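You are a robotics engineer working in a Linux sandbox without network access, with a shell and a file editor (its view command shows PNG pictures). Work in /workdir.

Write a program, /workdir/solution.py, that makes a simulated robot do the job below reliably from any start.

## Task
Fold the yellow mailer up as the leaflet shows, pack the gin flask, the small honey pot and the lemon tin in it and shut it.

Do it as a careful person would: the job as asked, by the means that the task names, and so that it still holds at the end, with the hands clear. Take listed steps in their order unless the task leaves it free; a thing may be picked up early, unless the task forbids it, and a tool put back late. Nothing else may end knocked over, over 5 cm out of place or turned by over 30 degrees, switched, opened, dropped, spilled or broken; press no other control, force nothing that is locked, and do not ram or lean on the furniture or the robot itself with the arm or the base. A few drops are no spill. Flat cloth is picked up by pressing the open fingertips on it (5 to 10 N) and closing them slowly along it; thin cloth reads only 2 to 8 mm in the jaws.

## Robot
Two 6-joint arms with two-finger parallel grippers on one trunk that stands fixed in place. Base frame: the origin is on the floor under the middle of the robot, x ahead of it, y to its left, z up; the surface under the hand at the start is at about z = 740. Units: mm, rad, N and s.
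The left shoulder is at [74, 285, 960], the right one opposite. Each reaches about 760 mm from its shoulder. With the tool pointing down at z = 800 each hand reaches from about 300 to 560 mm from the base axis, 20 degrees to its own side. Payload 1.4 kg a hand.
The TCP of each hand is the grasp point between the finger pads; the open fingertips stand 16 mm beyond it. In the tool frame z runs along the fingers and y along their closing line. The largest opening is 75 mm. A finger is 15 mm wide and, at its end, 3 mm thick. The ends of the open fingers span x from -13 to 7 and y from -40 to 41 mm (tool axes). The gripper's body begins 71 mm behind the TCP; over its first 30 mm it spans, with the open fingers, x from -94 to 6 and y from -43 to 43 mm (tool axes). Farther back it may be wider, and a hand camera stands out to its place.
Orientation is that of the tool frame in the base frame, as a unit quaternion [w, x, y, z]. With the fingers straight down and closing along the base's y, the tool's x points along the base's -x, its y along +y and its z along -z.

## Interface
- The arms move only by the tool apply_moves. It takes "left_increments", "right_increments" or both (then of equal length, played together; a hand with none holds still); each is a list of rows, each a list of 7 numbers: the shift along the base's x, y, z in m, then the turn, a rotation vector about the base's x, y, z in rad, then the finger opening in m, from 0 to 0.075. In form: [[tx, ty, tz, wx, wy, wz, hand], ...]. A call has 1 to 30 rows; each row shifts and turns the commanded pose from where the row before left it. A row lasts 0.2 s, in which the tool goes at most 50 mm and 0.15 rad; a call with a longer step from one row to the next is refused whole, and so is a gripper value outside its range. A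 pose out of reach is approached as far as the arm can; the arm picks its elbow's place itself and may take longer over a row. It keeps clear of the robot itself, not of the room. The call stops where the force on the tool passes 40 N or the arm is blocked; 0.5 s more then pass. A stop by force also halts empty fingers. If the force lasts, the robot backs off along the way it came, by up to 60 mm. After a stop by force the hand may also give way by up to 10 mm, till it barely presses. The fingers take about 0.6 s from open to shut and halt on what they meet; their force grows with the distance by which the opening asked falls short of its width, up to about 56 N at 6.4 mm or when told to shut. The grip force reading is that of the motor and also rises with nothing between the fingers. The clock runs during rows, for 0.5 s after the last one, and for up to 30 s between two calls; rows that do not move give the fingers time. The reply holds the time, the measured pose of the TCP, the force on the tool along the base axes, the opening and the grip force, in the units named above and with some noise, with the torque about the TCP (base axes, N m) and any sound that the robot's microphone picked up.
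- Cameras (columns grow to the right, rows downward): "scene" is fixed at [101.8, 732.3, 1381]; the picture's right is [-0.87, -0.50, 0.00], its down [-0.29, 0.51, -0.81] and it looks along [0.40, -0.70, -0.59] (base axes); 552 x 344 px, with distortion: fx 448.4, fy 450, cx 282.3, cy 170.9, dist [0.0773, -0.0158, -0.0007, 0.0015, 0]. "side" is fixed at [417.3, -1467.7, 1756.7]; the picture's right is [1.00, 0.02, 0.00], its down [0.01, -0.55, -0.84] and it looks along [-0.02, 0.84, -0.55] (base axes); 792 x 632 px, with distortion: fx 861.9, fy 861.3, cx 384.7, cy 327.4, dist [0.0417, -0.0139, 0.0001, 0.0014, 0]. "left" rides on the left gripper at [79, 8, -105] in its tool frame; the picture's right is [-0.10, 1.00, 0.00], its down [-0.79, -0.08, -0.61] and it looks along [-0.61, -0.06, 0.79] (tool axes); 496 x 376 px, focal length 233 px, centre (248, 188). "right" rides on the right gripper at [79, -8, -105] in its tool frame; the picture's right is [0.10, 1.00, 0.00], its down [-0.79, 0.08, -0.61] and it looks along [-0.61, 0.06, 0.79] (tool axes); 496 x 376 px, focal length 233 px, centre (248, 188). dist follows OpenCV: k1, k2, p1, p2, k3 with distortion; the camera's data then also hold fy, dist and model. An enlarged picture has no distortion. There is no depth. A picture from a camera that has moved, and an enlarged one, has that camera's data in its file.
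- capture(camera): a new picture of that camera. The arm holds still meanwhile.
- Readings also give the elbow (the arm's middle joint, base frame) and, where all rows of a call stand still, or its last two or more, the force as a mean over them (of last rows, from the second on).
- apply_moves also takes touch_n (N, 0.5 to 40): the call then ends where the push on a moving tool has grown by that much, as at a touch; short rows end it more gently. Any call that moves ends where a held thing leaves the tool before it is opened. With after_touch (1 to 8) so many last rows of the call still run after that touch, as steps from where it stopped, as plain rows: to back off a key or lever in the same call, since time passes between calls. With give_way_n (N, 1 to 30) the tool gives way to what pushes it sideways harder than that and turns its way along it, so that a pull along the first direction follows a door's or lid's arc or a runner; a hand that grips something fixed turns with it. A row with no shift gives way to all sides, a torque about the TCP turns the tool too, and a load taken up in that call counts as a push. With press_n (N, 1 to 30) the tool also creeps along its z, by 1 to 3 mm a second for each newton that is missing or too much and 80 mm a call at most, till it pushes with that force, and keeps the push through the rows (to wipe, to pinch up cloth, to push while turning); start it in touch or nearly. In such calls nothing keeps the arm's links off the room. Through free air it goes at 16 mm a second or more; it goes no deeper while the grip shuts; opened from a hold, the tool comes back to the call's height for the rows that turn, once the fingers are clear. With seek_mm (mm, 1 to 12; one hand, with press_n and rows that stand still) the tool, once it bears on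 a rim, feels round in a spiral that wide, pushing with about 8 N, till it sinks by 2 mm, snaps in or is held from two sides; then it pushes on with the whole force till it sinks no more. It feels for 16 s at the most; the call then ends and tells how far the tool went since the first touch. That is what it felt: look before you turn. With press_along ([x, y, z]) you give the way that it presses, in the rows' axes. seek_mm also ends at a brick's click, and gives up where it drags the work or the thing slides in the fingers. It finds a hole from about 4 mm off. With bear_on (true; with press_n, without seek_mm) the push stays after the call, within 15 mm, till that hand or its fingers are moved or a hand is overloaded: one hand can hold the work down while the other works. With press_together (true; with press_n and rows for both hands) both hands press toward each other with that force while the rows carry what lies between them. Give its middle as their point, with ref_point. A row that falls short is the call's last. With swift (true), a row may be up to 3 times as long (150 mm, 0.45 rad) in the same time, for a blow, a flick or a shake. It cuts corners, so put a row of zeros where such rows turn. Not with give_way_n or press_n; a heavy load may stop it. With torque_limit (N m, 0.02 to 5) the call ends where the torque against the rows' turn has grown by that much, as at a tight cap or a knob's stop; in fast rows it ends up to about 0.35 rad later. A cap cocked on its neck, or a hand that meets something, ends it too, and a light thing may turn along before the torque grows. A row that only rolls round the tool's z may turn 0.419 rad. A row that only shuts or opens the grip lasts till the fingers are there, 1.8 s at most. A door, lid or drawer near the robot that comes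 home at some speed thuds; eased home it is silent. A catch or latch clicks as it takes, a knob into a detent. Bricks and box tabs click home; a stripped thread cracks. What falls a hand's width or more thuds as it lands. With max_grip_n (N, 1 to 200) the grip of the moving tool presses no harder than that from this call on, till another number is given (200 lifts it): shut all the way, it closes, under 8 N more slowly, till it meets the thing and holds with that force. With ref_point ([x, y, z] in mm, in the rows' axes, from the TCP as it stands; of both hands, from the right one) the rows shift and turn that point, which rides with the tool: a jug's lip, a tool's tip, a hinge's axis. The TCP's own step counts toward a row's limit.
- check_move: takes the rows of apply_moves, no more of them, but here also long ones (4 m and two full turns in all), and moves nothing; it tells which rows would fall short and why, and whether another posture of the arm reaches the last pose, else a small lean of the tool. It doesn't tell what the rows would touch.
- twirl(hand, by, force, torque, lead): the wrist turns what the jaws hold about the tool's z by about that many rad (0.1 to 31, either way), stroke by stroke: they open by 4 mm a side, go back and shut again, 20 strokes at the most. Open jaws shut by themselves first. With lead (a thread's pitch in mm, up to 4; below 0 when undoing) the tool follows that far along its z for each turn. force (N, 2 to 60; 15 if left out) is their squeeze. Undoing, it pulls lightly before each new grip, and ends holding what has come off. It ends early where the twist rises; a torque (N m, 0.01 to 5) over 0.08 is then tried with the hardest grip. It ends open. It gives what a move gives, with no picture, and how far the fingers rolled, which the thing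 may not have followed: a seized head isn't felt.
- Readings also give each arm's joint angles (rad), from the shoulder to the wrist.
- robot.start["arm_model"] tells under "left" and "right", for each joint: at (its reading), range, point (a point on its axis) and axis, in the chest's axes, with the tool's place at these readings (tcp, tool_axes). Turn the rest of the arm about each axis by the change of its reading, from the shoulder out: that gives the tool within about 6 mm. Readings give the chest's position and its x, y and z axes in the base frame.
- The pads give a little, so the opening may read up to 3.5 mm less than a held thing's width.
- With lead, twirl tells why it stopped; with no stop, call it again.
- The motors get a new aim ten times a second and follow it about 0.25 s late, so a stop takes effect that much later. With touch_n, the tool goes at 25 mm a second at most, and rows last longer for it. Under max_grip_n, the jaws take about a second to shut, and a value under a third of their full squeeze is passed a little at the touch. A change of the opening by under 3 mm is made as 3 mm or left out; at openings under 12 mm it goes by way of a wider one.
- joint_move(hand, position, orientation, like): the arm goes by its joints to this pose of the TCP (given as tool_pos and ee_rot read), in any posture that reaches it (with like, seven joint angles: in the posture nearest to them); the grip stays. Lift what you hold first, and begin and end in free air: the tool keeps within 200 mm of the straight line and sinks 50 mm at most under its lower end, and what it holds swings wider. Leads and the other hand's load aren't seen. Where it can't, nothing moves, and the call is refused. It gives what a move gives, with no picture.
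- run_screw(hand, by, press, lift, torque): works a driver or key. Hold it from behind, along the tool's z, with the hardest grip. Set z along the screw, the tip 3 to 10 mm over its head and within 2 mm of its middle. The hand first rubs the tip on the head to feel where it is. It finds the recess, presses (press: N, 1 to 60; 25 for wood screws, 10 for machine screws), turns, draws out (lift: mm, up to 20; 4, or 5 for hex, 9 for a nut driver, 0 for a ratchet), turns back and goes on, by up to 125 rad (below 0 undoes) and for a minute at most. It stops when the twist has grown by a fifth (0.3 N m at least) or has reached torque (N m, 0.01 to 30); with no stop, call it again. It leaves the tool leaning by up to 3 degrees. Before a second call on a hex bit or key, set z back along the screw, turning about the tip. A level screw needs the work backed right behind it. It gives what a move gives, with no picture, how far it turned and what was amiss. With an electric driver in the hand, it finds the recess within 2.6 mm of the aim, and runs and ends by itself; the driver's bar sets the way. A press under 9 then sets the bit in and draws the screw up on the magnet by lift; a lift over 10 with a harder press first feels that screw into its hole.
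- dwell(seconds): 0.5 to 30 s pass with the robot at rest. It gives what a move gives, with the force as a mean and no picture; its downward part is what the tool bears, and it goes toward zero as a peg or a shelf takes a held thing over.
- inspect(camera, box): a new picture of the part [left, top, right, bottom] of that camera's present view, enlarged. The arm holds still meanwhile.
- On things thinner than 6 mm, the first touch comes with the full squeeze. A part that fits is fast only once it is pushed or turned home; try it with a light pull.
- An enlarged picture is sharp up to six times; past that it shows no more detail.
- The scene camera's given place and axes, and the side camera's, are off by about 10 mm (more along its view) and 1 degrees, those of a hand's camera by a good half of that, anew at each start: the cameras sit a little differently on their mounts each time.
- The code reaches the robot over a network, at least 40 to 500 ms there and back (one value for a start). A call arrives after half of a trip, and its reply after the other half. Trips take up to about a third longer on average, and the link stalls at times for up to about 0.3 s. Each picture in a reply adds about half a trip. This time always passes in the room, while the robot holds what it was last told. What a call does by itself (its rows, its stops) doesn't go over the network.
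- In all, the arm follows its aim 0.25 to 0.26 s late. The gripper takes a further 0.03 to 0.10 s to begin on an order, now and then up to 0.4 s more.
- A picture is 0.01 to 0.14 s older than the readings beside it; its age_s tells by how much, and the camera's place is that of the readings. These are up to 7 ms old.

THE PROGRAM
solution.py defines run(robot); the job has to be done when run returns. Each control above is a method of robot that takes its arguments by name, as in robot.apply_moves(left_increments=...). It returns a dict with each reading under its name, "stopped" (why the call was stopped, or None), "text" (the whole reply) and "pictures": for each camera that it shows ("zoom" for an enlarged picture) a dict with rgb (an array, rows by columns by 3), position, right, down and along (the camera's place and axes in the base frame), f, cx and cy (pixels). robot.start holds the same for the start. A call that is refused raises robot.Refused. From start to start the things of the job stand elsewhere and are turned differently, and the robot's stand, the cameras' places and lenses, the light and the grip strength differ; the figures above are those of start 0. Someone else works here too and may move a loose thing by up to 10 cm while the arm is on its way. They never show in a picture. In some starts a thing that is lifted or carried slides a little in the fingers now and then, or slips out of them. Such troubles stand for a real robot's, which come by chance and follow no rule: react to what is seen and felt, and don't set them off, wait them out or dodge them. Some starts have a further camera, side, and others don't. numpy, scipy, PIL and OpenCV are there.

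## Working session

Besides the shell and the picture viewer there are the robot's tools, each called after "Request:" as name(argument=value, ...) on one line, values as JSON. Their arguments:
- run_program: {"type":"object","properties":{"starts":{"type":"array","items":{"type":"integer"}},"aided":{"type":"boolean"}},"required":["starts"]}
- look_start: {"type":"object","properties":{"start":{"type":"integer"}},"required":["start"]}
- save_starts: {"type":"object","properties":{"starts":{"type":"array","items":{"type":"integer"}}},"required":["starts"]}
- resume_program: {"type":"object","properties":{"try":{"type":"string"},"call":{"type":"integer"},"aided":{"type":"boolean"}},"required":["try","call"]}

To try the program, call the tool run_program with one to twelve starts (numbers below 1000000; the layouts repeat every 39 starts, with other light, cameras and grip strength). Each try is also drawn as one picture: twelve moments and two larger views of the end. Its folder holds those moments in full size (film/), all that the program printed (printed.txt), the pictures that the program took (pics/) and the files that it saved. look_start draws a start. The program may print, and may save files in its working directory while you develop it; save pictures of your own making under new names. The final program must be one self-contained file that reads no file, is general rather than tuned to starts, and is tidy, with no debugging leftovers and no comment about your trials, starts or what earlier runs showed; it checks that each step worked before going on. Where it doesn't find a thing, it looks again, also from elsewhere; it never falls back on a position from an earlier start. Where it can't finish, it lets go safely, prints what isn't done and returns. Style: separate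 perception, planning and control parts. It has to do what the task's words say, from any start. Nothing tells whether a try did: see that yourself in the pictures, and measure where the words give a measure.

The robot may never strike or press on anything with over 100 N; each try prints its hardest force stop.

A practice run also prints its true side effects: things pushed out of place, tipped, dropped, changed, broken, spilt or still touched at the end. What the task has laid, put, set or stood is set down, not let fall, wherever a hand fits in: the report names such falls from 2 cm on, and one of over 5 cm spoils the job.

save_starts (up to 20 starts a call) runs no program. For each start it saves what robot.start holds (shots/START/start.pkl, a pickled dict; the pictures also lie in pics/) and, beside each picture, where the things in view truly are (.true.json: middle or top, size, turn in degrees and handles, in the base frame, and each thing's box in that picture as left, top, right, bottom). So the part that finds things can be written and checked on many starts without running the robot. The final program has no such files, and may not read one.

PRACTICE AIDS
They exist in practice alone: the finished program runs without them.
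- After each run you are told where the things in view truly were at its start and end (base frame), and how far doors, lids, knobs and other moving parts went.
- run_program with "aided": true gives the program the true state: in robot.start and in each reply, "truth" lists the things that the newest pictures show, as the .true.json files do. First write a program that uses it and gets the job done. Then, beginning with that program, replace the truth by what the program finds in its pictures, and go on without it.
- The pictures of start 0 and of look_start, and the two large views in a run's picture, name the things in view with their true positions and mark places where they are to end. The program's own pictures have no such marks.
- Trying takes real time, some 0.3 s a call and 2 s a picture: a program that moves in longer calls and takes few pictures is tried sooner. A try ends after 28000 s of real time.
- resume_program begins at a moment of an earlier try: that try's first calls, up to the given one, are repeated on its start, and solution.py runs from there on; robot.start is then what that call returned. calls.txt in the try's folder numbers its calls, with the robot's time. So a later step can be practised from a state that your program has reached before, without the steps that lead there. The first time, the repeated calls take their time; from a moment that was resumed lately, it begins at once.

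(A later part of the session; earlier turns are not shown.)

Request:
run_program(starts=[73,74,75,77,51,65,78,103], aided=true)

```text
start 73: the program ran to its end; ended at 1527 s after 706 calls; force stops 0; side effects: none; picture: runs/136_start73/film.png
truly, at the start (base frame, mm): yellow mailer middle [385.0, -103.0, 741.0], turned -74.0 degrees; gin flask middle [371.0, 342.0, 751.0], turned -63.0 degrees; yellow mailer inside top [389.0, -101.0, 743.0], turned -74.0 degrees; small honey pot middle [493.0, -355.0, 756.0], turned -174.0 degrees; lemon tin middle [539.0, -272.0, 749.0], turned -101.0 degrees; yellow mailer right front ear middle [339.0, -235.0, 741.0], turned to -0.0 degrees (shut 90.0, open 0.0); yellow mailer right outer wall middle [420.0, -220.0, 741.0], turned to -0.0 degrees (shut 90.0, open 0.0); yellow mailer left inner wall middle [333.0, 76.0, 741.0], turned to 0.0 degrees (shut 90.0, open 0.0); yellow mailer right wall top middle [429.0, -251.0, 741.0], turned to 0.0 degrees (shut 90.0, open 0.0); yellow mailer front wall middle [306.0, -126.0, 741.0], turned to 0.0 degrees (shut 90.0, open 0.0); yellow mailer left wall top middle [342.0, 46.0, 741.0], turned to 0.0 degrees (shut 90.0, open 0.0); yellow mailer left front ear middle [275.0, -17.0, 741.0], turned to -0.0 degrees (shut 90.0, open 0.0); yellow mailer right inner wall middle [438.0, -282.0, 741.0], turned to 0.0 degrees (shut 90.0, open 0.0); yellow mailer left outer wall middle [351.0, 15.0, 741.0], turned to -0.0 degrees (shut 90.0, open 0.0); yellow mailer right back ear middle [496.0, -189.0, 741.0], turned to 0.0 degrees (shut 90.0, open 0.0); yellow mailer left back ear middle [432.0, 29.0, 741.0], turned to 0.0 degrees (shut 90.0, open 0.0)
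truly, at the end (base frame, mm): yellow mailer middle [395.0, 9.0, 741.0], turned -88.0 degrees; gin flask middle [418.0, 22.0, 754.0], turned -178.0 degrees; yellow mailer inside top [399.0, 9.0, 743.0], turned -88.0 degrees; small honey pot middle [369.0, 48.0, 759.0], turned 170.0 degrees; yellow mailer left wall top middle [392.0, 99.0, 800.0], turned to 80.3 degrees (shut 90.0, open 0.0); yellow mailer right wall top middle [398.0, -82.0, 800.0], turned to 81.2 degrees (shut 90.0, open 0.0); yellow mailer left lid wing middle [393.0, 90.0, 776.0], turned to 91.8 degrees (shut 90.0, open 0.0); yellow mailer left outer wall middle [392.0, 102.0, 771.0], turned to 89.6 degrees (shut 90.0, open 0.0); yellow mailer right front ear middle [367.0, -82.0, 769.0], turned to 89.5 degrees (shut 90.0, open 0.0); yellow mailer left inner wall middle [392.0, 95.0, 772.0], turned to 98.9 degrees (shut 90.0, open 0.0); yellow mailer right lid wing middle [398.0, -73.0, 776.0], turned to 91.7 degrees (shut 90.0, open 0.0); yellow mailer right outer wall middle [398.0, -85.0, 771.0], turned to 89.6 degrees (shut 90.0, open 0.0); yellow mailer right inner wall middle [398.0, -78.0, 772.0], turned to 98.0 degrees (shut 90.0, open 0.0); yellow mailer left back ear middle [422.0, 100.0, 769.0], turned to 89.5 degrees (shut 90.0, open 0.0); yellow mailer right back ear middle [427.0, -81.0, 769.0], turned to 89.5 degrees (shut 90.0, open 0.0); yellow mailer lid middle [395.0, 9.0, 797.0], turned to 91.3 degrees (shut 90.0, open 0.0)
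truly, parts that move: yellow mailer right front ear turns from 90 (shut) to 0 (open) degrees: -0 at the start, -0 to 172 on the way, 89.5 at the end; yellow mailer right outer wall turns from 90 (shut) to 0 (open) degrees: -0 at the start, -0 to 90.5 on the way, 89.6 at the end; yellow mailer left inner wall turns from 90 (shut) to 0 (open) degrees: 0 at the start, 0 to 112.8 on the way, 98.9 at the end; yellow mailer right wall top turns from 90 (shut) to 0 (open) degrees: 0 at the start, 0 to 98.9 on the way, 81.2 at the end; yellow mailer front wall turns from 90 (shut) to 0 (open) degrees: 0 at the start, 0 to 92.3 on the way, 89.2 at the end; yellow mailer left wall top turns from 90 (shut) to 0 (open) degrees: 0 at the start, 0 to 99 on the way, 80.3 at the end; yellow mailer left front ear turns from 90 (shut) to 0 (open) degrees: -0 at the start, -0 to 172 on the way, 89.5 at the end; yellow mailer right inner wall turns from 90 (shut) to 0 (open) degrees: 0 at the start, 0 to 107.7 on the way, 98 at the end

start 74: the program ran to its end; ended at 1772 s after 727 calls; force stops 0; side effects: none; picture: runs/136_start74/film.png
truly, at the start (base frame, mm): yellow mailer middle [234.0, -167.0, 742.0], turned -88.0 degrees; gin flask middle [378.0, 203.0, 751.0], turned -49.0 degrees; yellow mailer inside top [238.0, -167.0, 743.0], turned -88.0 degrees; small honey pot middle [451.0, -296.0, 757.0], turned 111.0 degrees; lemon tin middle [462.0, -382.0, 749.0], turned -125.0 degrees; yellow mailer right wall top middle [240.0, -321.0, 742.0], turned to -0.0 degrees (shut 90.0, open 0.0); yellow mailer right inner wall middle [241.0, -353.0, 742.0], turned to -0.0 degrees (shut 90.0, open 0.0); yellow mailer left back ear middle [312.0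, -50.0, 742.0], turned to 0.0 degrees (shut 90.0, open 0.0); yellow mailer right outer wall middle [239.0, -289.0, 742.0], turned to -0.0 degrees (shut 90.0, open 0.0); yellow mailer left outer wall middle [230.0, -44.0, 742.0], turned to -0.0 degrees (shut 90.0, open 0.0); yellow mailer left wall top middle [229.0, -12.0, 742.0], turned to -0.0 degrees (shut 90.0, open 0.0); yellow mailer left inner wall middle [228.0, 20.0, 742.0], turned to -0.0 degrees (shut 90.0, open 0.0); yellow mailer right back ear middle [320.0, -277.0, 742.0], turned to -0.0 degrees (shut 90.0, open 0.0); yellow mailer right front ear middle [157.0, -283.0, 741.0], turned to 0.0 degrees (shut 90.0, open 0.0); yellow mailer left lid wing middle [396.0, -58.0, 742.0], turned to 0.0 degrees (shut 90.0, open 0.0); yellow mailer left front ear middle [149.0, -56.0, 741.0], turned to 0.0 degrees (shut 90.0, open 0.0)
truly, at the end (base frame, mm): yellow mailer middle [413.0, -34.0, 741.0], turned -89.0 degrees; gin flask middle [437.0, -21.0, 754.0], turned -179.0 degrees; yellow mailer inside top [417.0, -34.0, 743.0], turned -89.0 degrees; small honey pot middle [387.0, -4.0, 759.0], turned 103.0 degrees; lemon tin middle [392.0, -82.0, 752.0], turned -137.0 degrees; yellow mailer left lid wing middle [454.0, 45.0, 855.0], turned to 101.2 degrees (shut 90.0, open 0.0); yellow mailer right lid wing middle [457.0, -112.0, 855.0], turned to 98.4 degrees (shut 90.0, open 0.0); yellow mailer left wall top middle [411.0, 56.0, 800.0], turned to 81.1 degrees (shut 90.0, open 0.0); yellow mailer right wall top middle [415.0, -124.0, 800.0], turned to 81.1 degrees (shut 90.0, open 0.0); yellow mailer tuck flap middle [475.0, -33.0, 926.0], turned to 32.7 degrees (shut 90.0, open 0.0); yellow mailer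 left outer wall middle [411.0, 59.0, 771.0], turned to 89.6 degrees (shut 90.0, open 0.0); yellow mailer left inner wall middle [411.0, 52.0, 772.0], turned to 98.1 degrees (shut 90.0, open 0.0); yellow mailer right outer wall middle [415.0, -128.0, 771.0], turned to 89.6 degrees (shut 90.0, open 0.0); yellow mailer right inner wall middle [415.0, -121.0, 772.0], turned to 98.1 degrees (shut 90.0, open 0.0); yellow mailer left back ear middle [441.0, 57.0, 769.0], turned to 89.5 degrees (shut 90.0, open 0.0); yellow mailer right back ear middle [445.0, -124.0, 769.0], turned to 89.5 degrees (shut 90.0, open 0.0)
truly, parts that move: yellow mailer right wall top turns from 90 (shut) to 0 (open) degrees: -0 at the start, -0 to 98.7 on the way, 81.1 at the end; yellow mailer right inner wall turns from 90 (shut) to 0 (open) degrees: -0 at the start, -0 to 108.7 on the way, 98.1 at the end; yellow mailer left back ear turns from 90 (shut) to 0 (open) degrees: 0 at the start, 0 to 172 on the way, 89.5 at the end; yellow mailer right outer wall turns from 90 (shut) to 0 (open) degrees: -0 at the start, -0 to 90.6 on the way, 89.6 at the end; yellow mailer left outer wall turns from 90 (shut) to 0 (open) degrees: -0 at the start, -0 to 90.5 on the way, 89.6 at the end; yellow mailer left wall top turns from 90 (shut) to 0 (open) degrees: -0 at the start, -0 to 99.2 on the way, 81.1 at the end; yellow mailer left inner wall turns from 90 (shut) to 0 (open) degrees: -0 at the start, -0 to 109.3 on the way, 98.1 at the end; yellow mailer right back ear turns from 90 (shut) to 0 (open) degrees: -0 at the start, -0 to 172 on the way, 89.5 at the end

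start 75: the program ran to its end; ended at 1998 s after 774 calls; force stops 0; side effects: none; picture: runs/136_start75/film.png
truly, at the start (base frame, mm): yellow mailer middle [371.0, 23.0, 741.0], turned 156.0 degrees; gin flask middle [309.0, 296.0, 751.0], turned -167.0 degrees; yellow mailer inside top [370.0, 19.0, 743.0], turned 156.0 degrees; small honey pot middle [376.0, -388.0, 756.0], turned 73.0 degrees; lemon tin middle [468.0, -287.0, 749.0], turned -69.0 degrees; yellow mailer right front ear middle [300.0, 143.0, 741.0], turned to -0.0 degrees (shut 90.0, open 0.0); yellow mailer tuck flap middle [274.0, -199.0, 741.0], turned to -0.0 degrees (shut 90.0, open 0.0); yellow mailer right outer wall middle [259.0, 72.0, 741.0], turned to -0.0 degrees (shut 90.0, open 0.0); yellow mailer front wall middle [404.0, 99.0, 741.0], turned to 0.0 degrees (shut 90.0, open 0.0); yellow mailer right wall top middle [229.0, 85.0, 741.0], turned to -0.0 degrees (shut 90.0, open 0.0); yellow mailer left lid wing middle [399.0, -170.0, 741.0], turned to 0.0 degrees (shut 90.0, open 0.0); yellow mailer lid middle [305.0, -128.0, 741.0], turned to -0.0 degrees (shut 90.0, open 0.0); yellow mailer right inner wall middle [200.0, 98.0, 741.0], turned to -0.0 degrees (shut 90.0, open 0.0); yellow mailer right back ear middle [234.0, -6.0, 741.0], turned to 0.0 degrees (shut 90.0, open 0.0); yellow mailer back wall middle [338.0, -53.0, 741.0], turned to -0.0 degrees (shut 90.0, open 0.0); yellow mailer right lid wing middle [210.0, -87.0, 741.0], turned to 0.0 degrees (shut 90.0, open 0.0)
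truly, at the end (base frame, mm): yellow mailer middle [405.0, 1.0, 741.0], turned -94.0 degrees; gin flask middle [429.0, 13.0, 754.0], turned 177.0 degrees; yellow mailer inside top [409.0, 1.0, 743.0], turned -94.0 degrees; small honey pot middle [382.0, 36.0, 759.0], turned 58.0 degrees; lemon tin middle [381.0, -46.0, 752.0], turned -86.0 degrees; yellow mailer left wall top middle [411.0, 91.0, 800.0], turned to 81.0 degrees (shut 90.0, open 0.0); yellow mailer right wall top middle [399.0, -89.0, 800.0], turned to 80.7 degrees (shut 90.0, open 0.0); yellow mailer left front ear middle [380.0, 93.0, 769.0], turned to 89.5 degrees (shut 90.0, open 0.0); yellow mailer right front ear middle [368.0, -87.0, 769.0], turned to 89.5 degrees (shut 90.0, open 0.0); yellow mailer left lid wing middle [411.0, 82.0, 776.0], turned to 92.9 degrees (shut 90.0, open 0.0); yellow mailer left outer wall middle [411.0, 94.0, 771.0], turned to 89.6 degrees (shut 90.0, open 0.0); yellow mailer right lid wing middle [400.0, -80.0, 776.0], turned to 92.7 degrees (shut 90.0, open 0.0); yellow mailer right outer wall middle [399.0, -92.0, 771.0], turned to 89.6 degrees (shut 90.0, open 0.0); yellow mailer left inner wall middle [410.0, 87.0, 772.0], turned to 98.2 degrees (shut 90.0, open 0.0); yellow mailer right inner wall middle [399.0, -85.0, 772.0], turned to 98.5 degrees (shut 90.0, open 0.0); yellow mailer right back ear middle [429.0, -91.0, 769.0], turned to 89.5 degrees (shut 90.0, open 0.0)
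truly, parts that move: yellow mailer right front ear turns from 90 (shut) to 0 (open) degrees: -0 at the start, -0 to 172 on the way, 89.5 at the end; yellow mailer tuck flap turns from 90 (shut) to 0 (open) degrees: -0 at the start, -0 to 127.1 on the way, 88.1 at the end; yellow mailer right outer wall turns from 90 (shut) to 0 (open) degrees: -0 at the start, -0 to 90.5 on the way, 89.6 at the end; yellow mailer front wall turns from 90 (shut) to 0 (open) degrees: 0 at the start, -0.8 to 92.5 on the way, 89.3 at the end; yellow mailer right wall top turns from 90 (shut) to 0 (open) degrees: -0 at the start, -0 to 99.6 on the way, 80.7 at the end; yellow mailer left lid wing turns from 90 (shut) to 0 (open) degrees: 0 at the start, -0.9 to 172 on the way, 92.9 at the end; yellow mailer lid turns from 90 (shut) to 0 (open) degrees: -0 at the start, -2.3 to 91.4 on the way, 91.4 at the end; yellow mailer right inner wall turns from 90 (shut) to 0 (open) degrees: -0 at the start, -0 to 108.7 on the way, 98.5 at the end

start 77: the program ran to its end; ended at 1488 s after 634 calls; force stops 0; side effects: none; picture: runs/136_start77/film.png
truly, at the start (base frame, mm): yellow mailer middle [339.0, 33.0, 741.0], turned -86.0 degrees; gin flask middle [399.0, 345.0, 751.0], turned 65.0 degrees; yellow mailer inside top [343.0, 34.0, 743.0], turned -86.0 degrees; small honey pot middle [262.0, -262.0, 756.0], turned -39.0 degrees; lemon tin middle [561.0, -165.0, 749.0], turned 61.0 degrees; yellow mailer left outer wall middle [331.0, 156.0, 741.0], turned to -0.0 degrees (shut 90.0, open 0.0); yellow mailer left front ear middle [250.0, 141.0, 741.0], turned to -0.0 degrees (shut 90.0, open 0.0); yellow mailer front wall middle [257.0, 27.0, 741.0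], turned to 0.0 degrees (shut 90.0, open 0.0); yellow mailer left wall top middle [328.0, 188.0, 741.0], turned to 0.0 degrees (shut 90.0, open 0.0); yellow mailer right wall top middle [350.0, -121.0, 741.0], turned to 0.0 degrees (shut 90.0, open 0.0); yellow mailer right inner wall middle [353.0, -153.0, 741.0], turned to 0.0 degrees (shut 90.0, open 0.0); yellow mailer right outer wall middle [348.0, -89.0, 741.0], turned to -0.0 degrees (shut 90.0, open 0.0); yellow mailer right front ear middle [266.0, -86.0, 741.0], turned to -0.0 degrees (shut 90.0, open 0.0); yellow mailer left back ear middle [413.0, 152.0, 741.0], turned to 0.0 degrees (shut 90.0, open 0.0); yellow mailer left inner wall middle [326.0, 220.0, 741.0], turned to 0.0 degrees (shut 90.0, open 0.0); yellow mailer back wall middle [422.0, 39.0, 741.0], turned to -0.0 degrees (shut 90.0, open 0.0)
truly, at the end (base frame, mm): yellow mailer middle [410.0, 6.0, 741.0], turned -88.0 degrees; gin flask middle [435.0, -13.0, 754.0], turned 2.0 degrees; yellow mailer inside top [414.0, 6.0, 743.0], turned -88.0 degrees; lemon tin middle [389.0, 50.0, 752.0], turned 47.0 degrees; yellow mailer left wall top middle [406.0, 96.0, 800.0], turned to 80.4 degrees (shut 90.0, open 0.0); yellow mailer right wall top middle [413.0, -85.0, 800.0], turned to 80.5 degrees (shut 90.0, open 0.0); yellow mailer left front ear middle [376.0, 95.0, 769.0], turned to 89.5 degrees (shut 90.0, open 0.0); yellow mailer right front ear middle [382.0, -86.0, 769.0], turned to 89.5 degrees (shut 90.0, open 0.0); yellow mailer left lid wing middle [407.0, 86.0, 776.0], turned to 92.9 degrees (shut 90.0, open 0.0); yellow mailer left outer wall middle [406.0, 99.0, 771.0], turned to 89.6 degrees (shut 90.0, open 0.0); yellow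 mailer right lid wing middle [413.0, -76.0, 776.0], turned to 91.7 degrees (shut 90.0, open 0.0); yellow mailer right outer wall middle [413.0, -88.0, 771.0], turned to 89.6 degrees (shut 90.0, open 0.0); yellow mailer left inner wall middle [407.0, 92.0, 772.0], turned to 98.8 degrees (shut 90.0, open 0.0); yellow mailer right inner wall middle [413.0, -81.0, 772.0], turned to 98.7 degrees (shut 90.0, open 0.0); yellow mailer left back ear middle [436.0, 97.0, 769.0], turned to 89.5 degrees (shut 90.0, open 0.0); yellow mailer right back ear middle [442.0, -83.0, 769.0], turned to 89.5 degrees (shut 90.0, open 0.0)
truly, parts that move: yellow mailer left outer wall turns from 90 (shut) to 0 (open) degrees: -0 at the start, -0 to 90.5 on the way, 89.6 at the end; yellow mailer left front ear turns from 90 (shut) to 0 (open) degrees: -0 at the start, -0 to 172 on the way, 89.5 at the end; yellow mailer front wall turns from 90 (shut) to 0 (open) degrees: 0 at the start, 0 to 92.6 on the way, 89.2 at the end; yellow mailer left wall top turns from 90 (shut) to 0 (open) degrees: 0 at the start, 0 to 99.1 on the way, 80.4 at the end; yellow mailer right wall top turns from 90 (shut) to 0 (open) degrees: 0 at the start, 0 to 99.5 on the way, 80.5 at the end; yellow mailer right inner wall turns from 90 (shut) to 0 (open) degrees: 0 at the start, -1.4 to 113.1 on the way, 98.7 at the end; yellow mailer right outer wall turns from 90 (shut) to 0 (open) degrees: -0 at the start, -0 to 90.5 on the way, 89.6 at the end; yellow mailer right front ear turns from 90 (shut) to 0 (open) degrees: -0 at the start, -0 to 172 on the way, 89.5 at the end

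start 51: the program ran to its end; ended at 1406 s after 611 calls; force stops 1, the hardest at 40 N; side effects: none; picture: runs/136_start51/film.png
truly, at the start (base frame, mm): yellow mailer middle [394.0, 69.0, 741.0], turned -101.0 degrees; gin flask middle [431.0, 491.0, 751.0], turned -18.0 degrees; yellow mailer inside top [398.0, 69.0, 743.0], turned -101.0 degrees; small honey pot middle [466.0, -341.0, 756.0], turned 50.0 degrees; lemon tin middle [426.0, -219.0, 749.0], turned -16.0 degrees; yellow mailer right inner wall middle [360.0, -114.0, 741.0], turned to 0.0 degrees (shut 90.0, open 0.0); yellow mailer right wall top middle [366.0, -83.0, 741.0], turned to 0.0 degrees (shut 90.0, open 0.0); yellow mailer right outer wall middle [372.0, -51.0, 741.0], turned to -0.0 degrees (shut 90.0, open 0.0); yellow mailer right front ear middle [293.0, -27.0, 741.0], turned to -0.0 degrees (shut 90.0, open 0.0); yellow mailer left front ear middle [335.0, 196.0, 741.0], turned to -0.0 degrees (shut 90.0, open 0.0); yellow mailer front wall middle [313.0, 85.0, 741.0], turned to -0.0 degrees (shut 90.0, open 0.0); yellow mailer right back ear middle [453.0, -57.0, 741.0], turned to 0.0 degrees (shut 90.0, open 0.0); yellow mailer left outer wall middle [417.0, 190.0, 741.0], turned to -0.0 degrees (shut 90.0, open 0.0); yellow mailer left wall top middle [423.0, 222.0, 741.0], turned to 0.0 degrees (shut 90.0, open 0.0); yellow mailer left inner wall middle [429.0, 253.0, 741.0], turned to 0.0 degrees (shut 90.0, open 0.0); yellow mailer left back ear middle [495.0, 166.0, 741.0], turned to 0.0 degrees (shut 90.0, open 0.0)
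truly, at the end (base frame, mm): yellow mailer middle [405.0, -16.0, 741.0], turned -92.0 degrees; gin flask middle [428.0, -5.0, 754.0], turned 178.0 degrees; yellow mailer inside top [408.0, -16.0, 743.0], turned -92.0 degrees; yellow mailer left wall top middle [408.0, 74.0, 800.0], turned to 80.2 degrees (shut 90.0, open 0.0); yellow mailer right wall top middle [401.0, -106.0, 800.0], turned to 81.3 degrees (shut 90.0, open 0.0); yellow mailer left front ear middle [377.0, 75.0, 769.0], turned to 89.5 degrees (shut 90.0, open 0.0); yellow mailer right front ear middle [371.0, -105.0, 769.0], turned to 89.5 degrees (shut 90.0, open 0.0); yellow mailer left lid wing middle [408.0, 65.0, 776.0], turned to 93.6 degrees (shut 90.0, open 0.0); yellow mailer left outer wall middle [408.0, 78.0, 771.0], turned to 89.6 degrees (shut 90.0, open 0.0); yellow mailer left inner wall middle [408.0, 71.0, 772.0], turned to 99.0 degrees (shut 90.0, open 0.0); yellow mailer right lid wing middle [402.0, -97.0, 776.0], turned to 91.2 degrees (shut 90.0, open 0.0); yellow mailer right outer wall middle [401.0, -109.0, 771.0], turned to 89.6 degrees (shut 90.0, open 0.0); yellow mailer right inner wall middle [401.0, -102.0, 772.0], turned to 98.0 degrees (shut 90.0, open 0.0); yellow mailer left back ear middle [437.0, 73.0, 769.0], turned to 89.5 degrees (shut 90.0, open 0.0); yellow mailer right back ear middle [431.0, -107.0, 769.0], turned to 89.5 degrees (shut 90.0, open 0.0); yellow mailer lid middle [405.0, -16.0, 797.0], turned to 91.3 degrees (shut 90.0, open 0.0)
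truly, parts that move: yellow mailer right inner wall turns from 90 (shut) to 0 (open) degrees: 0 at the start, 0 to 105.6 on the way, 98 at the end; yellow mailer right wall top turns from 90 (shut) to 0 (open) degrees: 0 at the start, 0 to 98.9 on the way, 81.3 at the end; yellow mailer right outer wall turns from 90 (shut) to 0 (open) degrees: -0 at the start, -0 to 90.5 on the way, 89.6 at the end; yellow mailer right front ear turns from 90 (shut) to 0 (open) degrees: -0 at the start, -0 to 172 on the way, 89.5 at the end; yellow mailer left front ear turns from 90 (shut) to 0 (open) degrees: -0 at the start, -0 to 172 on the way, 89.5 at the end; yellow mailer front wall turns from 90 (shut) to 0 (open) degrees: -0 at the start, -0 to 92.5 on the way, 89.2 at the end; yellow mailer right back ear turns from 90 (shut) to 0 (open) degrees: 0 at the start, 0 to 172 on the way, 89.5 at the end; yellow mailer left outer wall turns from 90 (shut) to 0 (open) degrees: -0 at the start, -0.1 to 90.5 on the way, 89.6 at the end

start 65: the program ran to its end; ended at 1671 s after 746 calls; force stops 0; side effects: none; picture: runs/136_start65/film.png
truly, at the start (base frame, mm): yellow mailer middle [440.0, -12.0, 741.0], turned -90.0 degrees; gin flask middle [458.0, 438.0, 751.0], turned 159.0 degrees; yellow mailer inside top [444.0, -12.0, 743.0], turned -90.0 degrees; small honey pot middle [481.0, -294.0, 756.0], turned 135.0 degrees; lemon tin middle [652.0, -184.0, 749.0], turned -98.0 degrees; yellow mailer left front ear middle [357.0, 101.0, 741.0], turned to -0.0 degrees (shut 90.0, open 0.0); yellow mailer left inner wall middle [439.0, 175.0, 741.0], turned to 0.0 degrees (shut 90.0, open 0.0); yellow mailer left wall top middle [439.0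, 143.0, 741.0], turned to 0.0 degrees (shut 90.0, open 0.0); yellow mailer left outer wall middle [439.0, 110.0, 741.0], turned to -0.0 degrees (shut 90.0, open 0.0); yellow mailer right front ear middle [359.0, -126.0, 741.0], turned to -0.0 degrees (shut 90.0, open 0.0); yellow mailer left back ear middle [521.0, 102.0, 741.0], turned to 0.0 degrees (shut 90.0, open 0.0); yellow mailer front wall middle [357.0, -13.0, 741.0], turned to -0.0 degrees (shut 90.0, open 0.0); yellow mailer right outer wall middle [441.0, -135.0, 741.0], turned to -0.0 degrees (shut 90.0, open 0.0); yellow mailer right wall top middle [441.0, -167.0, 741.0], turned to 0.0 degrees (shut 90.0, open 0.0); yellow mailer right inner wall middle [441.0, -199.0, 741.0], turned to 0.0 degrees (shut 90.0, open 0.0); yellow mailer back wall middle [523.0, -12.0, 741.0], turned to -0.0 degrees (shut 90.0, open 0.0)
truly, at the end (base frame, mm): yellow mailer middle [408.0, -6.0, 741.0], turned -91.0 degrees; gin flask middle [432.0, -35.0, 754.0], turned -1.0 degrees; yellow mailer inside top [412.0, -6.0, 743.0], turned -91.0 degrees; small honey pot middle [378.0, -41.0, 759.0], turned 119.0 degrees; lemon tin middle [391.0, 42.0, 752.0], turned -113.0 degrees; yellow mailer right wall top middle [406.0, -96.0, 800.0], turned to 81.8 degrees (shut 90.0, open 0.0); yellow mailer left wall top middle [409.0, 84.0, 800.0], turned to 80.4 degrees (shut 90.0, open 0.0); yellow mailer right lid wing middle [402.0, -87.0, 793.0], turned to 92.4 degrees (shut 90.0, open 0.0); yellow mailer left lid wing middle [405.0, 75.0, 793.0], turned to 92.8 degrees (shut 90.0, open 0.0); yellow mailer right front ear middle [376.0, -96.0, 769.0], turned to 89.5 degrees (shut 90.0, open 0.0); yellow mailer left front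 ear middle [378.0, 85.0, 769.0], turned to 89.5 degrees (shut 90.0, open 0.0); yellow mailer right outer wall middle [406.0, -99.0, 771.0], turned to 89.6 degrees (shut 90.0, open 0.0); yellow mailer left outer wall middle [409.0, 88.0, 771.0], turned to 89.6 degrees (shut 90.0, open 0.0); yellow mailer right inner wall middle [406.0, -92.0, 772.0], turned to 97.4 degrees (shut 90.0, open 0.0); yellow mailer left inner wall middle [409.0, 81.0, 772.0], turned to 98.8 degrees (shut 90.0, open 0.0); yellow mailer tuck flap middle [358.0, -5.0, 802.0], turned to 101.9 degrees (shut 90.0, open 0.0)
truly, parts that move: yellow mailer left front ear turns from 90 (shut) to 0 (open) degrees: -0 at the start, -0 to 172 on the way, 89.5 at the end; yellow mailer left inner wall turns from 90 (shut) to 0 (open) degrees: 0 at the start, 0 to 111.3 on the way, 98.8 at the end; yellow mailer left wall top turns from 90 (shut) to 0 (open) degrees: 0 at the start, 0 to 99 on the way, 80.4 at the end; yellow mailer left outer wall turns from 90 (shut) to 0 (open) degrees: -0 at the start, -0 to 90.5 on the way, 89.6 at the end; yellow mailer right front ear turns from 90 (shut) to 0 (open) degrees: -0 at the start, -0 to 172 on the way, 89.5 at the end; yellow mailer left back ear turns from 90 (shut) to 0 (open) degrees: 0 at the start, 0 to 172 on the way, 89.5 at the end; yellow mailer front wall turns from 90 (shut) to 0 (open) degrees: -0 at the start, -0.1 to 92.6 on the way, 89.5 at the end; yellow mailer right outer wall turns from 90 (shut) to 0 (open) degrees: -0 at the start, -0 to 90.5 on the way, 89.6 at the end

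start 78: the program ran to its end; ended at 1633 s after 760 calls; force stops 2, the hardest at 40 N; side effects: none; picture: runs/136_start78/film.png
truly, at the start (base frame, mm): yellow mailer middle [398.0, -63.0, 741.0], turned -98.0 degrees; gin flask middle [425.0, 259.0, 751.0], turned 180.0 degrees; yellow mailer inside top [402.0, -63.0, 743.0], turned -98.0 degrees; small honey pot middle [303.0, -439.0, 756.0], turned 156.0 degrees; lemon tin middle [421.0, -387.0, 749.0], turned 136.0 degrees; yellow mailer left front ear middle [334.0, 62.0, 741.0], turned to -0.0 degrees (shut 90.0, open 0.0); yellow mailer front wall middle [317.0, -50.0, 741.0], turned to 0.0 degrees (shut 90.0, open 0.0); yellow mailer left outer wall middle [416.0, 59.0, 741.0], turned to -0.0 degrees (shut 90.0, open 0.0); yellow mailer left wall top middle [421.0, 91.0, 741.0], turned to 0.0 degrees (shut 90.0, open 0.0); yellow mailer right inner wall middle [371.0, -247.0, 741.0], turned to 0.0 degrees (shut 90.0, open 0.0); yellow mailer right wall top middle [376.0, -216.0, 741.0], turned to 0.0 degrees (shut 90.0, open 0.0); yellow mailer right front ear middle [301.0, -163.0, 741.0], turned to -0.0 degrees (shut 90.0, open 0.0); yellow mailer left inner wall middle [426.0, 122.0, 741.0], turned to 0.0 degrees (shut 90.0, open 0.0); yellow mailer right outer wall middle [381.0, -184.0, 741.0], turned to -0.0 degrees (shut 90.0, open 0.0); yellow mailer right back ear middle [463.0, -187.0, 741.0], turned to 0.0 degrees (shut 90.0, open 0.0); yellow mailer left back ear middle [496.0, 38.0, 741.0], turned to 0.0 degrees (shut 90.0, open 0.0)
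truly, at the end (base frame, mm): yellow mailer middle [410.0, 0.0, 741.0], turned -91.0 degrees; gin flask middle [435.0, 14.0, 754.0], turned 178.0 degrees; yellow mailer inside top [414.0, 0.0, 743.0], turned -91.0 degrees; yellow mailer right wall top middle [409.0, -90.0, 800.0], turned to 81.4 degrees (shut 90.0, open 0.0); yellow mailer left wall top middle [412.0, 90.0, 800.0], turned to 80.5 degrees (shut 90.0, open 0.0); yellow mailer right front ear middle [378.0, -90.0, 769.0], turned to 89.5 degrees (shut 90.0, open 0.0); yellow mailer left front ear middle [381.0, 91.0, 769.0], turned to 89.5 degrees (shut 90.0, open 0.0); yellow mailer right lid wing middle [410.0, -80.0, 776.0], turned to 94.5 degrees (shut 90.0, open 0.0); yellow mailer right outer wall middle [409.0, -93.0, 771.0], turned to 89.6 degrees (shut 90.0, open 0.0); yellow mailer right inner wall middle [409.0, -86.0, 772.0], turned to 97.8 degrees (shut 90.0, open 0.0); yellow mailer left lid wing middle [412.0, 81.0, 776.0], turned to 93.4 degrees (shut 90.0, open 0.0); yellow mailer left outer wall middle [412.0, 94.0, 771.0], turned to 89.6 degrees (shut 90.0, open 0.0); yellow mailer left inner wall middle [412.0, 86.0, 772.0], turned to 98.7 degrees (shut 90.0, open 0.0); yellow mailer right back ear middle [439.0, -90.0, 769.0], turned to 89.5 degrees (shut 90.0, open 0.0); yellow mailer left back ear middle [442.0, 90.0, 769.0], turned to 89.5 degrees (shut 90.0, open 0.0); yellow mailer lid middle [411.0, 0.0, 797.0], turned to 91.2 degrees (shut 90.0, open 0.0)
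truly, parts that move: yellow mailer left front ear turns from 90 (shut) to 0 (open) degrees: -0 at the start, -0 to 172 on the way, 89.5 at the end; yellow mailer front wall turns from 90 (shut) to 0 (open) degrees: 0 at the start, 0 to 92.5 on the way, 89.1 at the end; yellow mailer left outer wall turns from 90 (shut) to 0 (open) degrees: -0 at the start, -0.1 to 90.5 on the way, 89.6 at the end; yellow mailer left wall top turns from 90 (shut) to 0 (open) degrees: 0 at the start, 0 to 99.3 on the way, 80.5 at the end; yellow mailer right inner wall turns from 90 (shut) to 0 (open) degrees: 0 at the start, 0 to 112 on the way, 97.8 at the end; yellow mailer right wall top turns from 90 (shut) to 0 (open) degrees: 0 at the start, 0 to 98.9 on the way, 81.4 at the end; yellow mailer right front ear turns from 90 (shut) to 0 (open) degrees: -0 at the start, -0 to 172 on the way, 89.5 at the end; yellow mailer left inner wall turns from 90 (shut) to 0 (open) degrees: 0 at the start, 0 to 112.2 on the way, 98.7 at the end

start 103: the program ran to its end; ended at 921 s after 386 calls; force stops 0; side effects: none; picture: runs/136_start103/film.png
truly, at the start (base frame, mm): yellow mailer middle [331.0, -172.0, 741.0], turned -89.0 degrees; gin flask middle [286.0, 160.0, 751.0], turned 114.0 degrees; yellow mailer inside top [335.0, -172.0, 743.0], turned -89.0 degrees; small honey pot middle [444.0, -496.0, 756.0], turned 71.0 degrees; lemon tin middle [279.0, -503.0, 749.0], turned -50.0 degrees; yellow mailer left front ear middle [249.0, -60.0, 741.0], turned to -0.0 degrees (shut 90.0, open 0.0); yellow mailer left wall top middle [330.0, -18.0, 741.0], turned to 0.0 degrees (shut 90.0, open 0.0); yellow mailer left inner wall middle [330.0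, 14.0, 741.0], turned to 0.0 degrees (shut 90.0, open 0.0); yellow mailer left outer wall middle [330.0, -50.0, 741.0], turned to -0.0 degrees (shut 90.0, open 0.0); yellow mailer left back ear middle [412.0, -58.0, 741.0], turned to 0.0 degrees (shut 90.0, open 0.0); yellow mailer right front ear middle [251.0, -287.0, 741.0], turned to -0.0 degrees (shut 90.0, open 0.0); yellow mailer front wall middle [249.0, -173.0, 741.0], turned to 0.0 degrees (shut 90.0, open 0.0); yellow mailer right wall top middle [333.0, -327.0, 741.0], turned to 0.0 degrees (shut 90.0, open 0.0); yellow mailer right inner wall middle [333.0, -359.0, 741.0], turned to 0.0 degrees (shut 90.0, open 0.0); yellow mailer right outer wall middle [333.0, -295.0, 741.0], turned to -0.0 degrees (shut 90.0, open 0.0); yellow mailer right back ear middle [414.0, -285.0, 741.0], turned to 0.0 degrees (shut 90.0, open 0.0)
truly, at the end (base frame, mm): yellow mailer middle [391.0, -131.0, 757.0], turned -80.0 degrees; gin flask middle [286.0, 160.0, 751.0], turned 114.0 degrees; yellow mailer inside top [395.0, -131.0, 758.0], turned -80.0 degrees; small honey pot middle [444.0, -496.0, 756.0], turned 71.0 degrees; lemon tin middle [279.0, -503.0, 749.0], turned -50.0 degrees; yellow mailer right front ear middle [362.0, -227.0, 808.0], turned to 90.0 degrees (shut 90.0, open 0.0); yellow mailer left front ear middle [332.0, -50.0, 808.0], turned to 89.6 degrees (shut 90.0, open 0.0); yellow mailer left inner wall middle [363.0, 52.0, 766.0], turned to 1.6 degrees (shut 90.0, open 0.0); yellow mailer front wall middle [326.0, -142.0, 798.0], turned to 44.0 degrees (shut 90.0, open 0.0); yellow mailer left wall top middle [365.0, 21.0, 758.0], turned to 13.8 degrees (shut 90.0, open 0.0); yellow mailer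 left outer wall middle [370.0, -10.0, 757.0], turned to -0.0 degrees (shut 90.0, open 0.0); yellow mailer right inner wall middle [425.0, -312.0, 770.0], turned to 3.1 degrees (shut 90.0, open 0.0); yellow mailer right outer wall middle [411.0, -252.0, 757.0], turned to 0.2 degrees (shut 90.0, open 0.0); yellow mailer right wall top middle [417.0, -284.0, 759.0], turned to 18.7 degrees (shut 90.0, open 0.0); yellow mailer left back ear middle [454.0, -29.0, 766.0], turned to 89.8 degrees (shut 90.0, open 0.0); yellow mailer right back ear middle [484.0, -207.0, 766.0], turned to 90.3 degrees (shut 90.0, open 0.0)
truly, parts that move: yellow mailer left front ear turns from 90 (shut) to 0 (open) degrees: -0 at the start, -0 to 172 on the way, 89.6 at the end; yellow mailer left wall top turns from 90 (shut) to 0 (open) degrees: 0 at the start, 0 to 35.8 on the way, 13.8 at the end; yellow mailer left inner wall turns from 90 (shut) to 0 (open) degrees: 0 at the start, 0 to 15.3 on the way, 1.6 at the end; yellow mailer left outer wall turns from 90 (shut) to 0 (open) degrees: -0 at the start, -0 to 5.3 on the way, -0 at the end; yellow mailer left back ear turns from 90 (shut) to 0 (open) degrees: 0 at the start, 0 to 172 on the way, 89.8 at the end; yellow mailer right front ear turns from 90 (shut) to 0 (open) degrees: -0 at the start, -0 to 172 on the way, 90 at the end; yellow mailer front wall turns from 90 (shut) to 0 (open) degrees: 0 at the start, -0.5 to 92.6 on the way, 44 at the end; yellow mailer right wall top turns from 90 (shut) to 0 (open) degrees: 0 at the start, 0 to 46.6 on the way, 18.7 at the end
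```

```bash
cd /workdir; cat > sum.sh <<'E'
#!/bin/bash
for d in runs/$1_start*; do echo "== ${d##*start} $(grep STOCK $d/log.txt | tail -1 | sed 's/.*|//; s/front=.*iL=[0-9]*//' | cut -c1-120) | $(tail -2 $d/log.txt | grep -o 'Not done.*')"; grep "PRINT Setb" $d/log.txt | cut -c31-150 | uniq -c | head -5; done
E
chmod +x sum.sh; ./sum.sh 136
```

```text
== 103  front=44 back=17 feR=90 beR=90 tR=19 iR=3 feL=90 beL=90 tL=14  | 
      4 lock the first side: the mailer is not as expected.
== 51  lid=91 tuck=88 wR=91 wL=94 flask[-12.  23.  12.]y0 pot[-36. -24.  18.] tin[ 44. -23.  10.] | 
== 65  lid=73 tuck=102 wR=92 wL=93 flask[29. 24. 12.]y180 pot[ 35. -29.  18.] tin[-48. -18.  10.] | 
== 73  lid=91 tuck=88 wR=92 wL=92 flask[-12.  23.  12.]y0 pot[-40. -25.  18.] tin[ 48. -22.  10.] | 
      1 pack the pot: the mailer is not as expected.
      1 pack the tin: the fingers missed the tin.
      1 pack the tin: the tin does not get down to the floor of the mailer.
== 74  lid=-11 tuck=33 wR=98 wL=101 flask[-13.  24.  12.]y-0 pot[-31. -25.  18.] tin[ 48. -22.  10.] | 
      1 lock the first side: a move would meet the counter with its right hand.
      3 shut the lid: no way was found to shut the lid.
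== 75  lid=91 tuck=88 wR=93 wL=93 flask[-14.  23.  12.]y1 pot[-33. -25.  18.] tin[ 49. -21.  10.] | 
      1 lock the first side: the walls did not stand upright.
== 77  lid=91 tuck=88 wR=92 wL=93 flask[20. 24. 12.]y180 pot[ 38. -25.  18.]? tin[-45. -19.  10.] | 
== 78  lid=91 tuck=88 wR=94 wL=93 flask[-14.  25.  12.]y-1 pot[-41. -22.  18.] tin[ 46. -22.  10.] | 
```

```bash
cd /workdir && cat src/80_lid.py
```

```text
# ======================================================================================
# Skills: creasing the wings and the tuck flap, and shutting the lid
# ======================================================================================

def pinch_wing(stance):
    def aim():
        return on_wing(stance.angle('wing'), stance.angle('lid'), max(12, stance.angle('wing')), width=40)

    stance.approach(lambda: aim().back(50), {'wing': 5})
    stance.move(aim(), step=12)
    stance.pinch(0.8, 5.5, 'a wing')
    stance.expect({'wing': max(12, stance.angle('wing'))})


def twist_wings(rig):
    """Crease both wings at once, so that the twists cancel and the tray stays put."""
    stances = Stance(rig, RIGHT), Stance(rig, LEFT)
    for stance in stances:
        pinch_wing(stance)
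    together(rig, {stance: [on_wing(fold, stance.angle('lid')) for fold, in between([[stance.angle('wing')], [88], [55]], (6, 3))]
                   for stance in stances}, step=8)
    for stance in stances:
        stance.release(26, 45)
        stance.expect({'wing': 43})


def fold_wing(rig, side):
    """Squeeze a creased wing against the lid, so far that it springs back to stand just past square."""
    worker, holder = Stance(rig, side), Stance(rig, -side)
    pinch_side(holder)
    holder.move(Goal(force=-5 * Z))

    def aim():
        return round_wing(worker.angle('wing') - 13, worker.angle('lid'), 12)

    worker.approach(lambda: aim().moved(38 * X), {'wing': 5}, 2, exact=False)
    worker.move(aim(), free=True)
    rig.settle(side)
    start, lid = worker.angle('wing'), worker.angle('lid')
    worker.move(*[round_wing(fold, lid, np.interp(fold, (125, 165), (14, CARD / 2)),
                             force=-np.interp(fold, (45, 90, 135, 165), (0, 2.5, 2.5, 1)) * X)
                  for fold in np.linspace(start, 165, 9)], step=8)
    worker.pinch(2.8, 14, 'the folded wing')
    worker.move(*[round_wing(fold, lid, 6, force=NO_FORCE) for fold in (160, 140, 120, 100)],
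                round_wing(80, lid, 8).moved(40 * X), step=10)
    worker.expect({'wing': 92})
    holder.release(30, 45)


def twist_tuck(rig, side):
    """Crease the tuck flap, while the other hand steadies the lid by a wing."""
    worker, holder = Stance(rig, side), Stance(rig, -side)
    pinch_wing(holder)

    def aim():
        return on_tuck(worker.angle('tuck'), worker.angle('lid'), max(22, worker.angle('tuck')), width=50)

    worker.approach(lambda: aim().moved((0, -8, 35)), shift=2)
    worker.move(aim(), step=12)
    worker.pinch(0.8, 5.5, 'the tuck flap')
    keys = (45, -3), (70, -8), (96, -14), (78, -7), (60, 0)
    together(rig, {worker: [on_tuck(*key) for key in keys], holder: [on_wing(holder.angle('wing'), lid) for _, lid in keys]}, step=8)
    worker.release(50, 45)
    worker.expect({'tuck': 44, 'lid': 0})
    holder.release(26, 45)


def pinch_wing_square(stance):
    """Set a wing square: farther out it lands on the side wall, farther in the tuck flap lands on it."""
    def aim():
        return on_wing(92.5, stance.angle('lid'), at=(104, 160), slant=76 - max(0, stance.angle('lid')), width=36)

    stance.approach(lambda: aim().back(55), shift=1.2)
    stance.move(aim(), step=12)
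    stance.pinch(0.8, 5.5, 'a wing')


def plant_behind(holder):
    """Plant the shut fingers on the counter behind the back wall, so that the tray cannot slide away."""
    def aim(x, y, z, **rest):
        return Goal((x, y, z), leaning(2, 48), 0, at=6 * X, **rest)

    holder.approach(lambda: aim(45, 72, 45))
    holder.move(aim(20, 66, 12), aim(20, 58, 8), aim(20, 58, -1), Goal(force=-8 * Z), step=8)


def grip_tuck(worker, slant, tilt, midway):
    """Fold the tuck flap past square and hold it so against the lid; midway is done when it stands nearly square.

    Creased any further, it would not spring against the front wall, and it is that which keeps the lid shut.
    Tells how hard the flap pushes back.
    """
    def aim():
        return round_tuck(min(90, worker.angle('tuck')) - 18, worker.angle('lid'), 16, slant, 0)

    def steps(*folds):
        return [(round_tuck(fold, lid, np.interp(fold, (90, 120), (12, 5)), slant, np.interp(fold, (70, 120), (0, tilt))), way)
                for fold in np.linspace(*folds)]

    worker.approach(lambda: aim().back(35), {'tuck': 5, 'lid': 4}, 2, exact=False)
    worker.move(aim(), free=True)
    worker.rig.settle(worker.side)
    start, lid = min(worker.angle('tuck'), 80), worker.angle('lid')
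    way = unit(about(X, lid) @ vec(0, 0.3, -1))
    force = worker.follow(steps(start, 86, int((86 - start) / 13) + 2), most=8)
    worker.expect({'tuck': 80})
    midway()
    force = 0.75 * worker.follow(steps(96, 114, 3), force, most=9)
    for _ in range(4):
        force = worker.follow([(hold_tuck(lid, slant, tilt), way)], force, most=10)
        if worker.lag() @ way < 5:
            break
    worker.expect({'tuck': 120})
    return force


def lower_lid(worker, slant, tilt, spring):
    """Swing the lid down in stages, until the held tuck flap is behind the front wall."""
    start, push = worker.angle('lid'), 1.5
    stages = [start] + [lid for lid in (12, 22, 34, 46, 56, 66) if lid > start + 5] + [75]
    for begin, end in zip(stages, stages[1:]):
        goals = [hold_tuck(lid, slant, np.interp(lid, (start, start + 20), (tilt, 26)),
                           force=about(X, lid) @ vec(0, -push, -np.interp(lid - start, (20, 55), (0.85 * spring, 0))))
                 for lid in np.linspace(begin, end, 4)[1:]]
        worker.move(*goals, step=6, hold=1)
        worker.expect({'lid': end})
        if worker.lag()[2] < -16:
            worker.move(*[hold_tuck(lid, slant, 26, force=NO_FORCE) for lid in np.linspace(end, start, 8)[1:]], step=8)
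            raise Setback('a wing caught on a side wall')
        push = np.clip(push + 0.5 * worker.shortfall(goals[-1], about(X, end) @ -Y), 0, 5)


def tuck_in(worker, slant):
    """Keep the lid down with the rear finger while the front one lets the tuck flap go, and press the lid home."""
    for keys in (((76, 42, 35, 3), (77, 52, 44, 3.5), (78, 62, 56, 3.5)), ((82, 70, 60, 4), (86, 78, 60, 4)), ((90, 84, 60, 6), (92, 86, 60, 10))):
        worker.move(*[behind_lid(lid, 184, CARD / 2, slant, tilt, width, force=-weight * Z) for lid, tilt, width, weight in keys], step=5, hold=2)
    worker.move(behind_lid(90, 184, CARD / 2, slant, 86, 60, force=NO_FORCE), behind_lid(90, 184, 50, slant, 86, 60), step=10)
    worker.expect({'lid': 90, 'tuck': 90})


def shut_lid(rig, side, slant, tilt):
    """Set the wings square, take the lid with the tuck flap folded in, and lower it home."""
    worker, holder = Stance(rig, side), Stance(rig, -side)
    pinch_wing_square(worker)
    worker.release(20, 55)
    pinch_wing_square(holder)
    spring = grip_tuck(worker, slant, tilt, partial(holder.release, 20, 55))
    rest(rig, -side)
    lower_lid(worker, slant, tilt, spring)
    tuck_in(worker, slant)


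def shut_lid_again(rig, side, slant, tilt):
    """Take a lid that sprang back half way, and lower it home."""
    worker, holder = Stance(rig, side), Stance(rig, -side)
    plant_behind(holder)
    lower_lid(worker, slant, tilt, 0.5 * grip_tuck(worker, slant, tilt, lambda: None))
    tuck_in(worker, slant)
    holder.move(Goal(force=NO_FORCE), holder.now.back(50).moved(12 * Y))


def press_lid(rig, side):
    """Press home a lid that stands ajar with its tuck flap inside."""
    presser = Stance(rig, side)
    presser.approach(lambda: on_lid(min(90, presser.angle('lid')), 35), {'lid': 5}, 2)
    presser.move(*[on_lid(lid, weight=weight) for lid, weight in ((78, 3), (85, 5), (90, 7), (92, 12))], step=5, hold=3)
    presser.move(on_lid(90), on_lid(90, 50), step=10)
    presser.expect({'lid': 90, 'tuck': 90})
```

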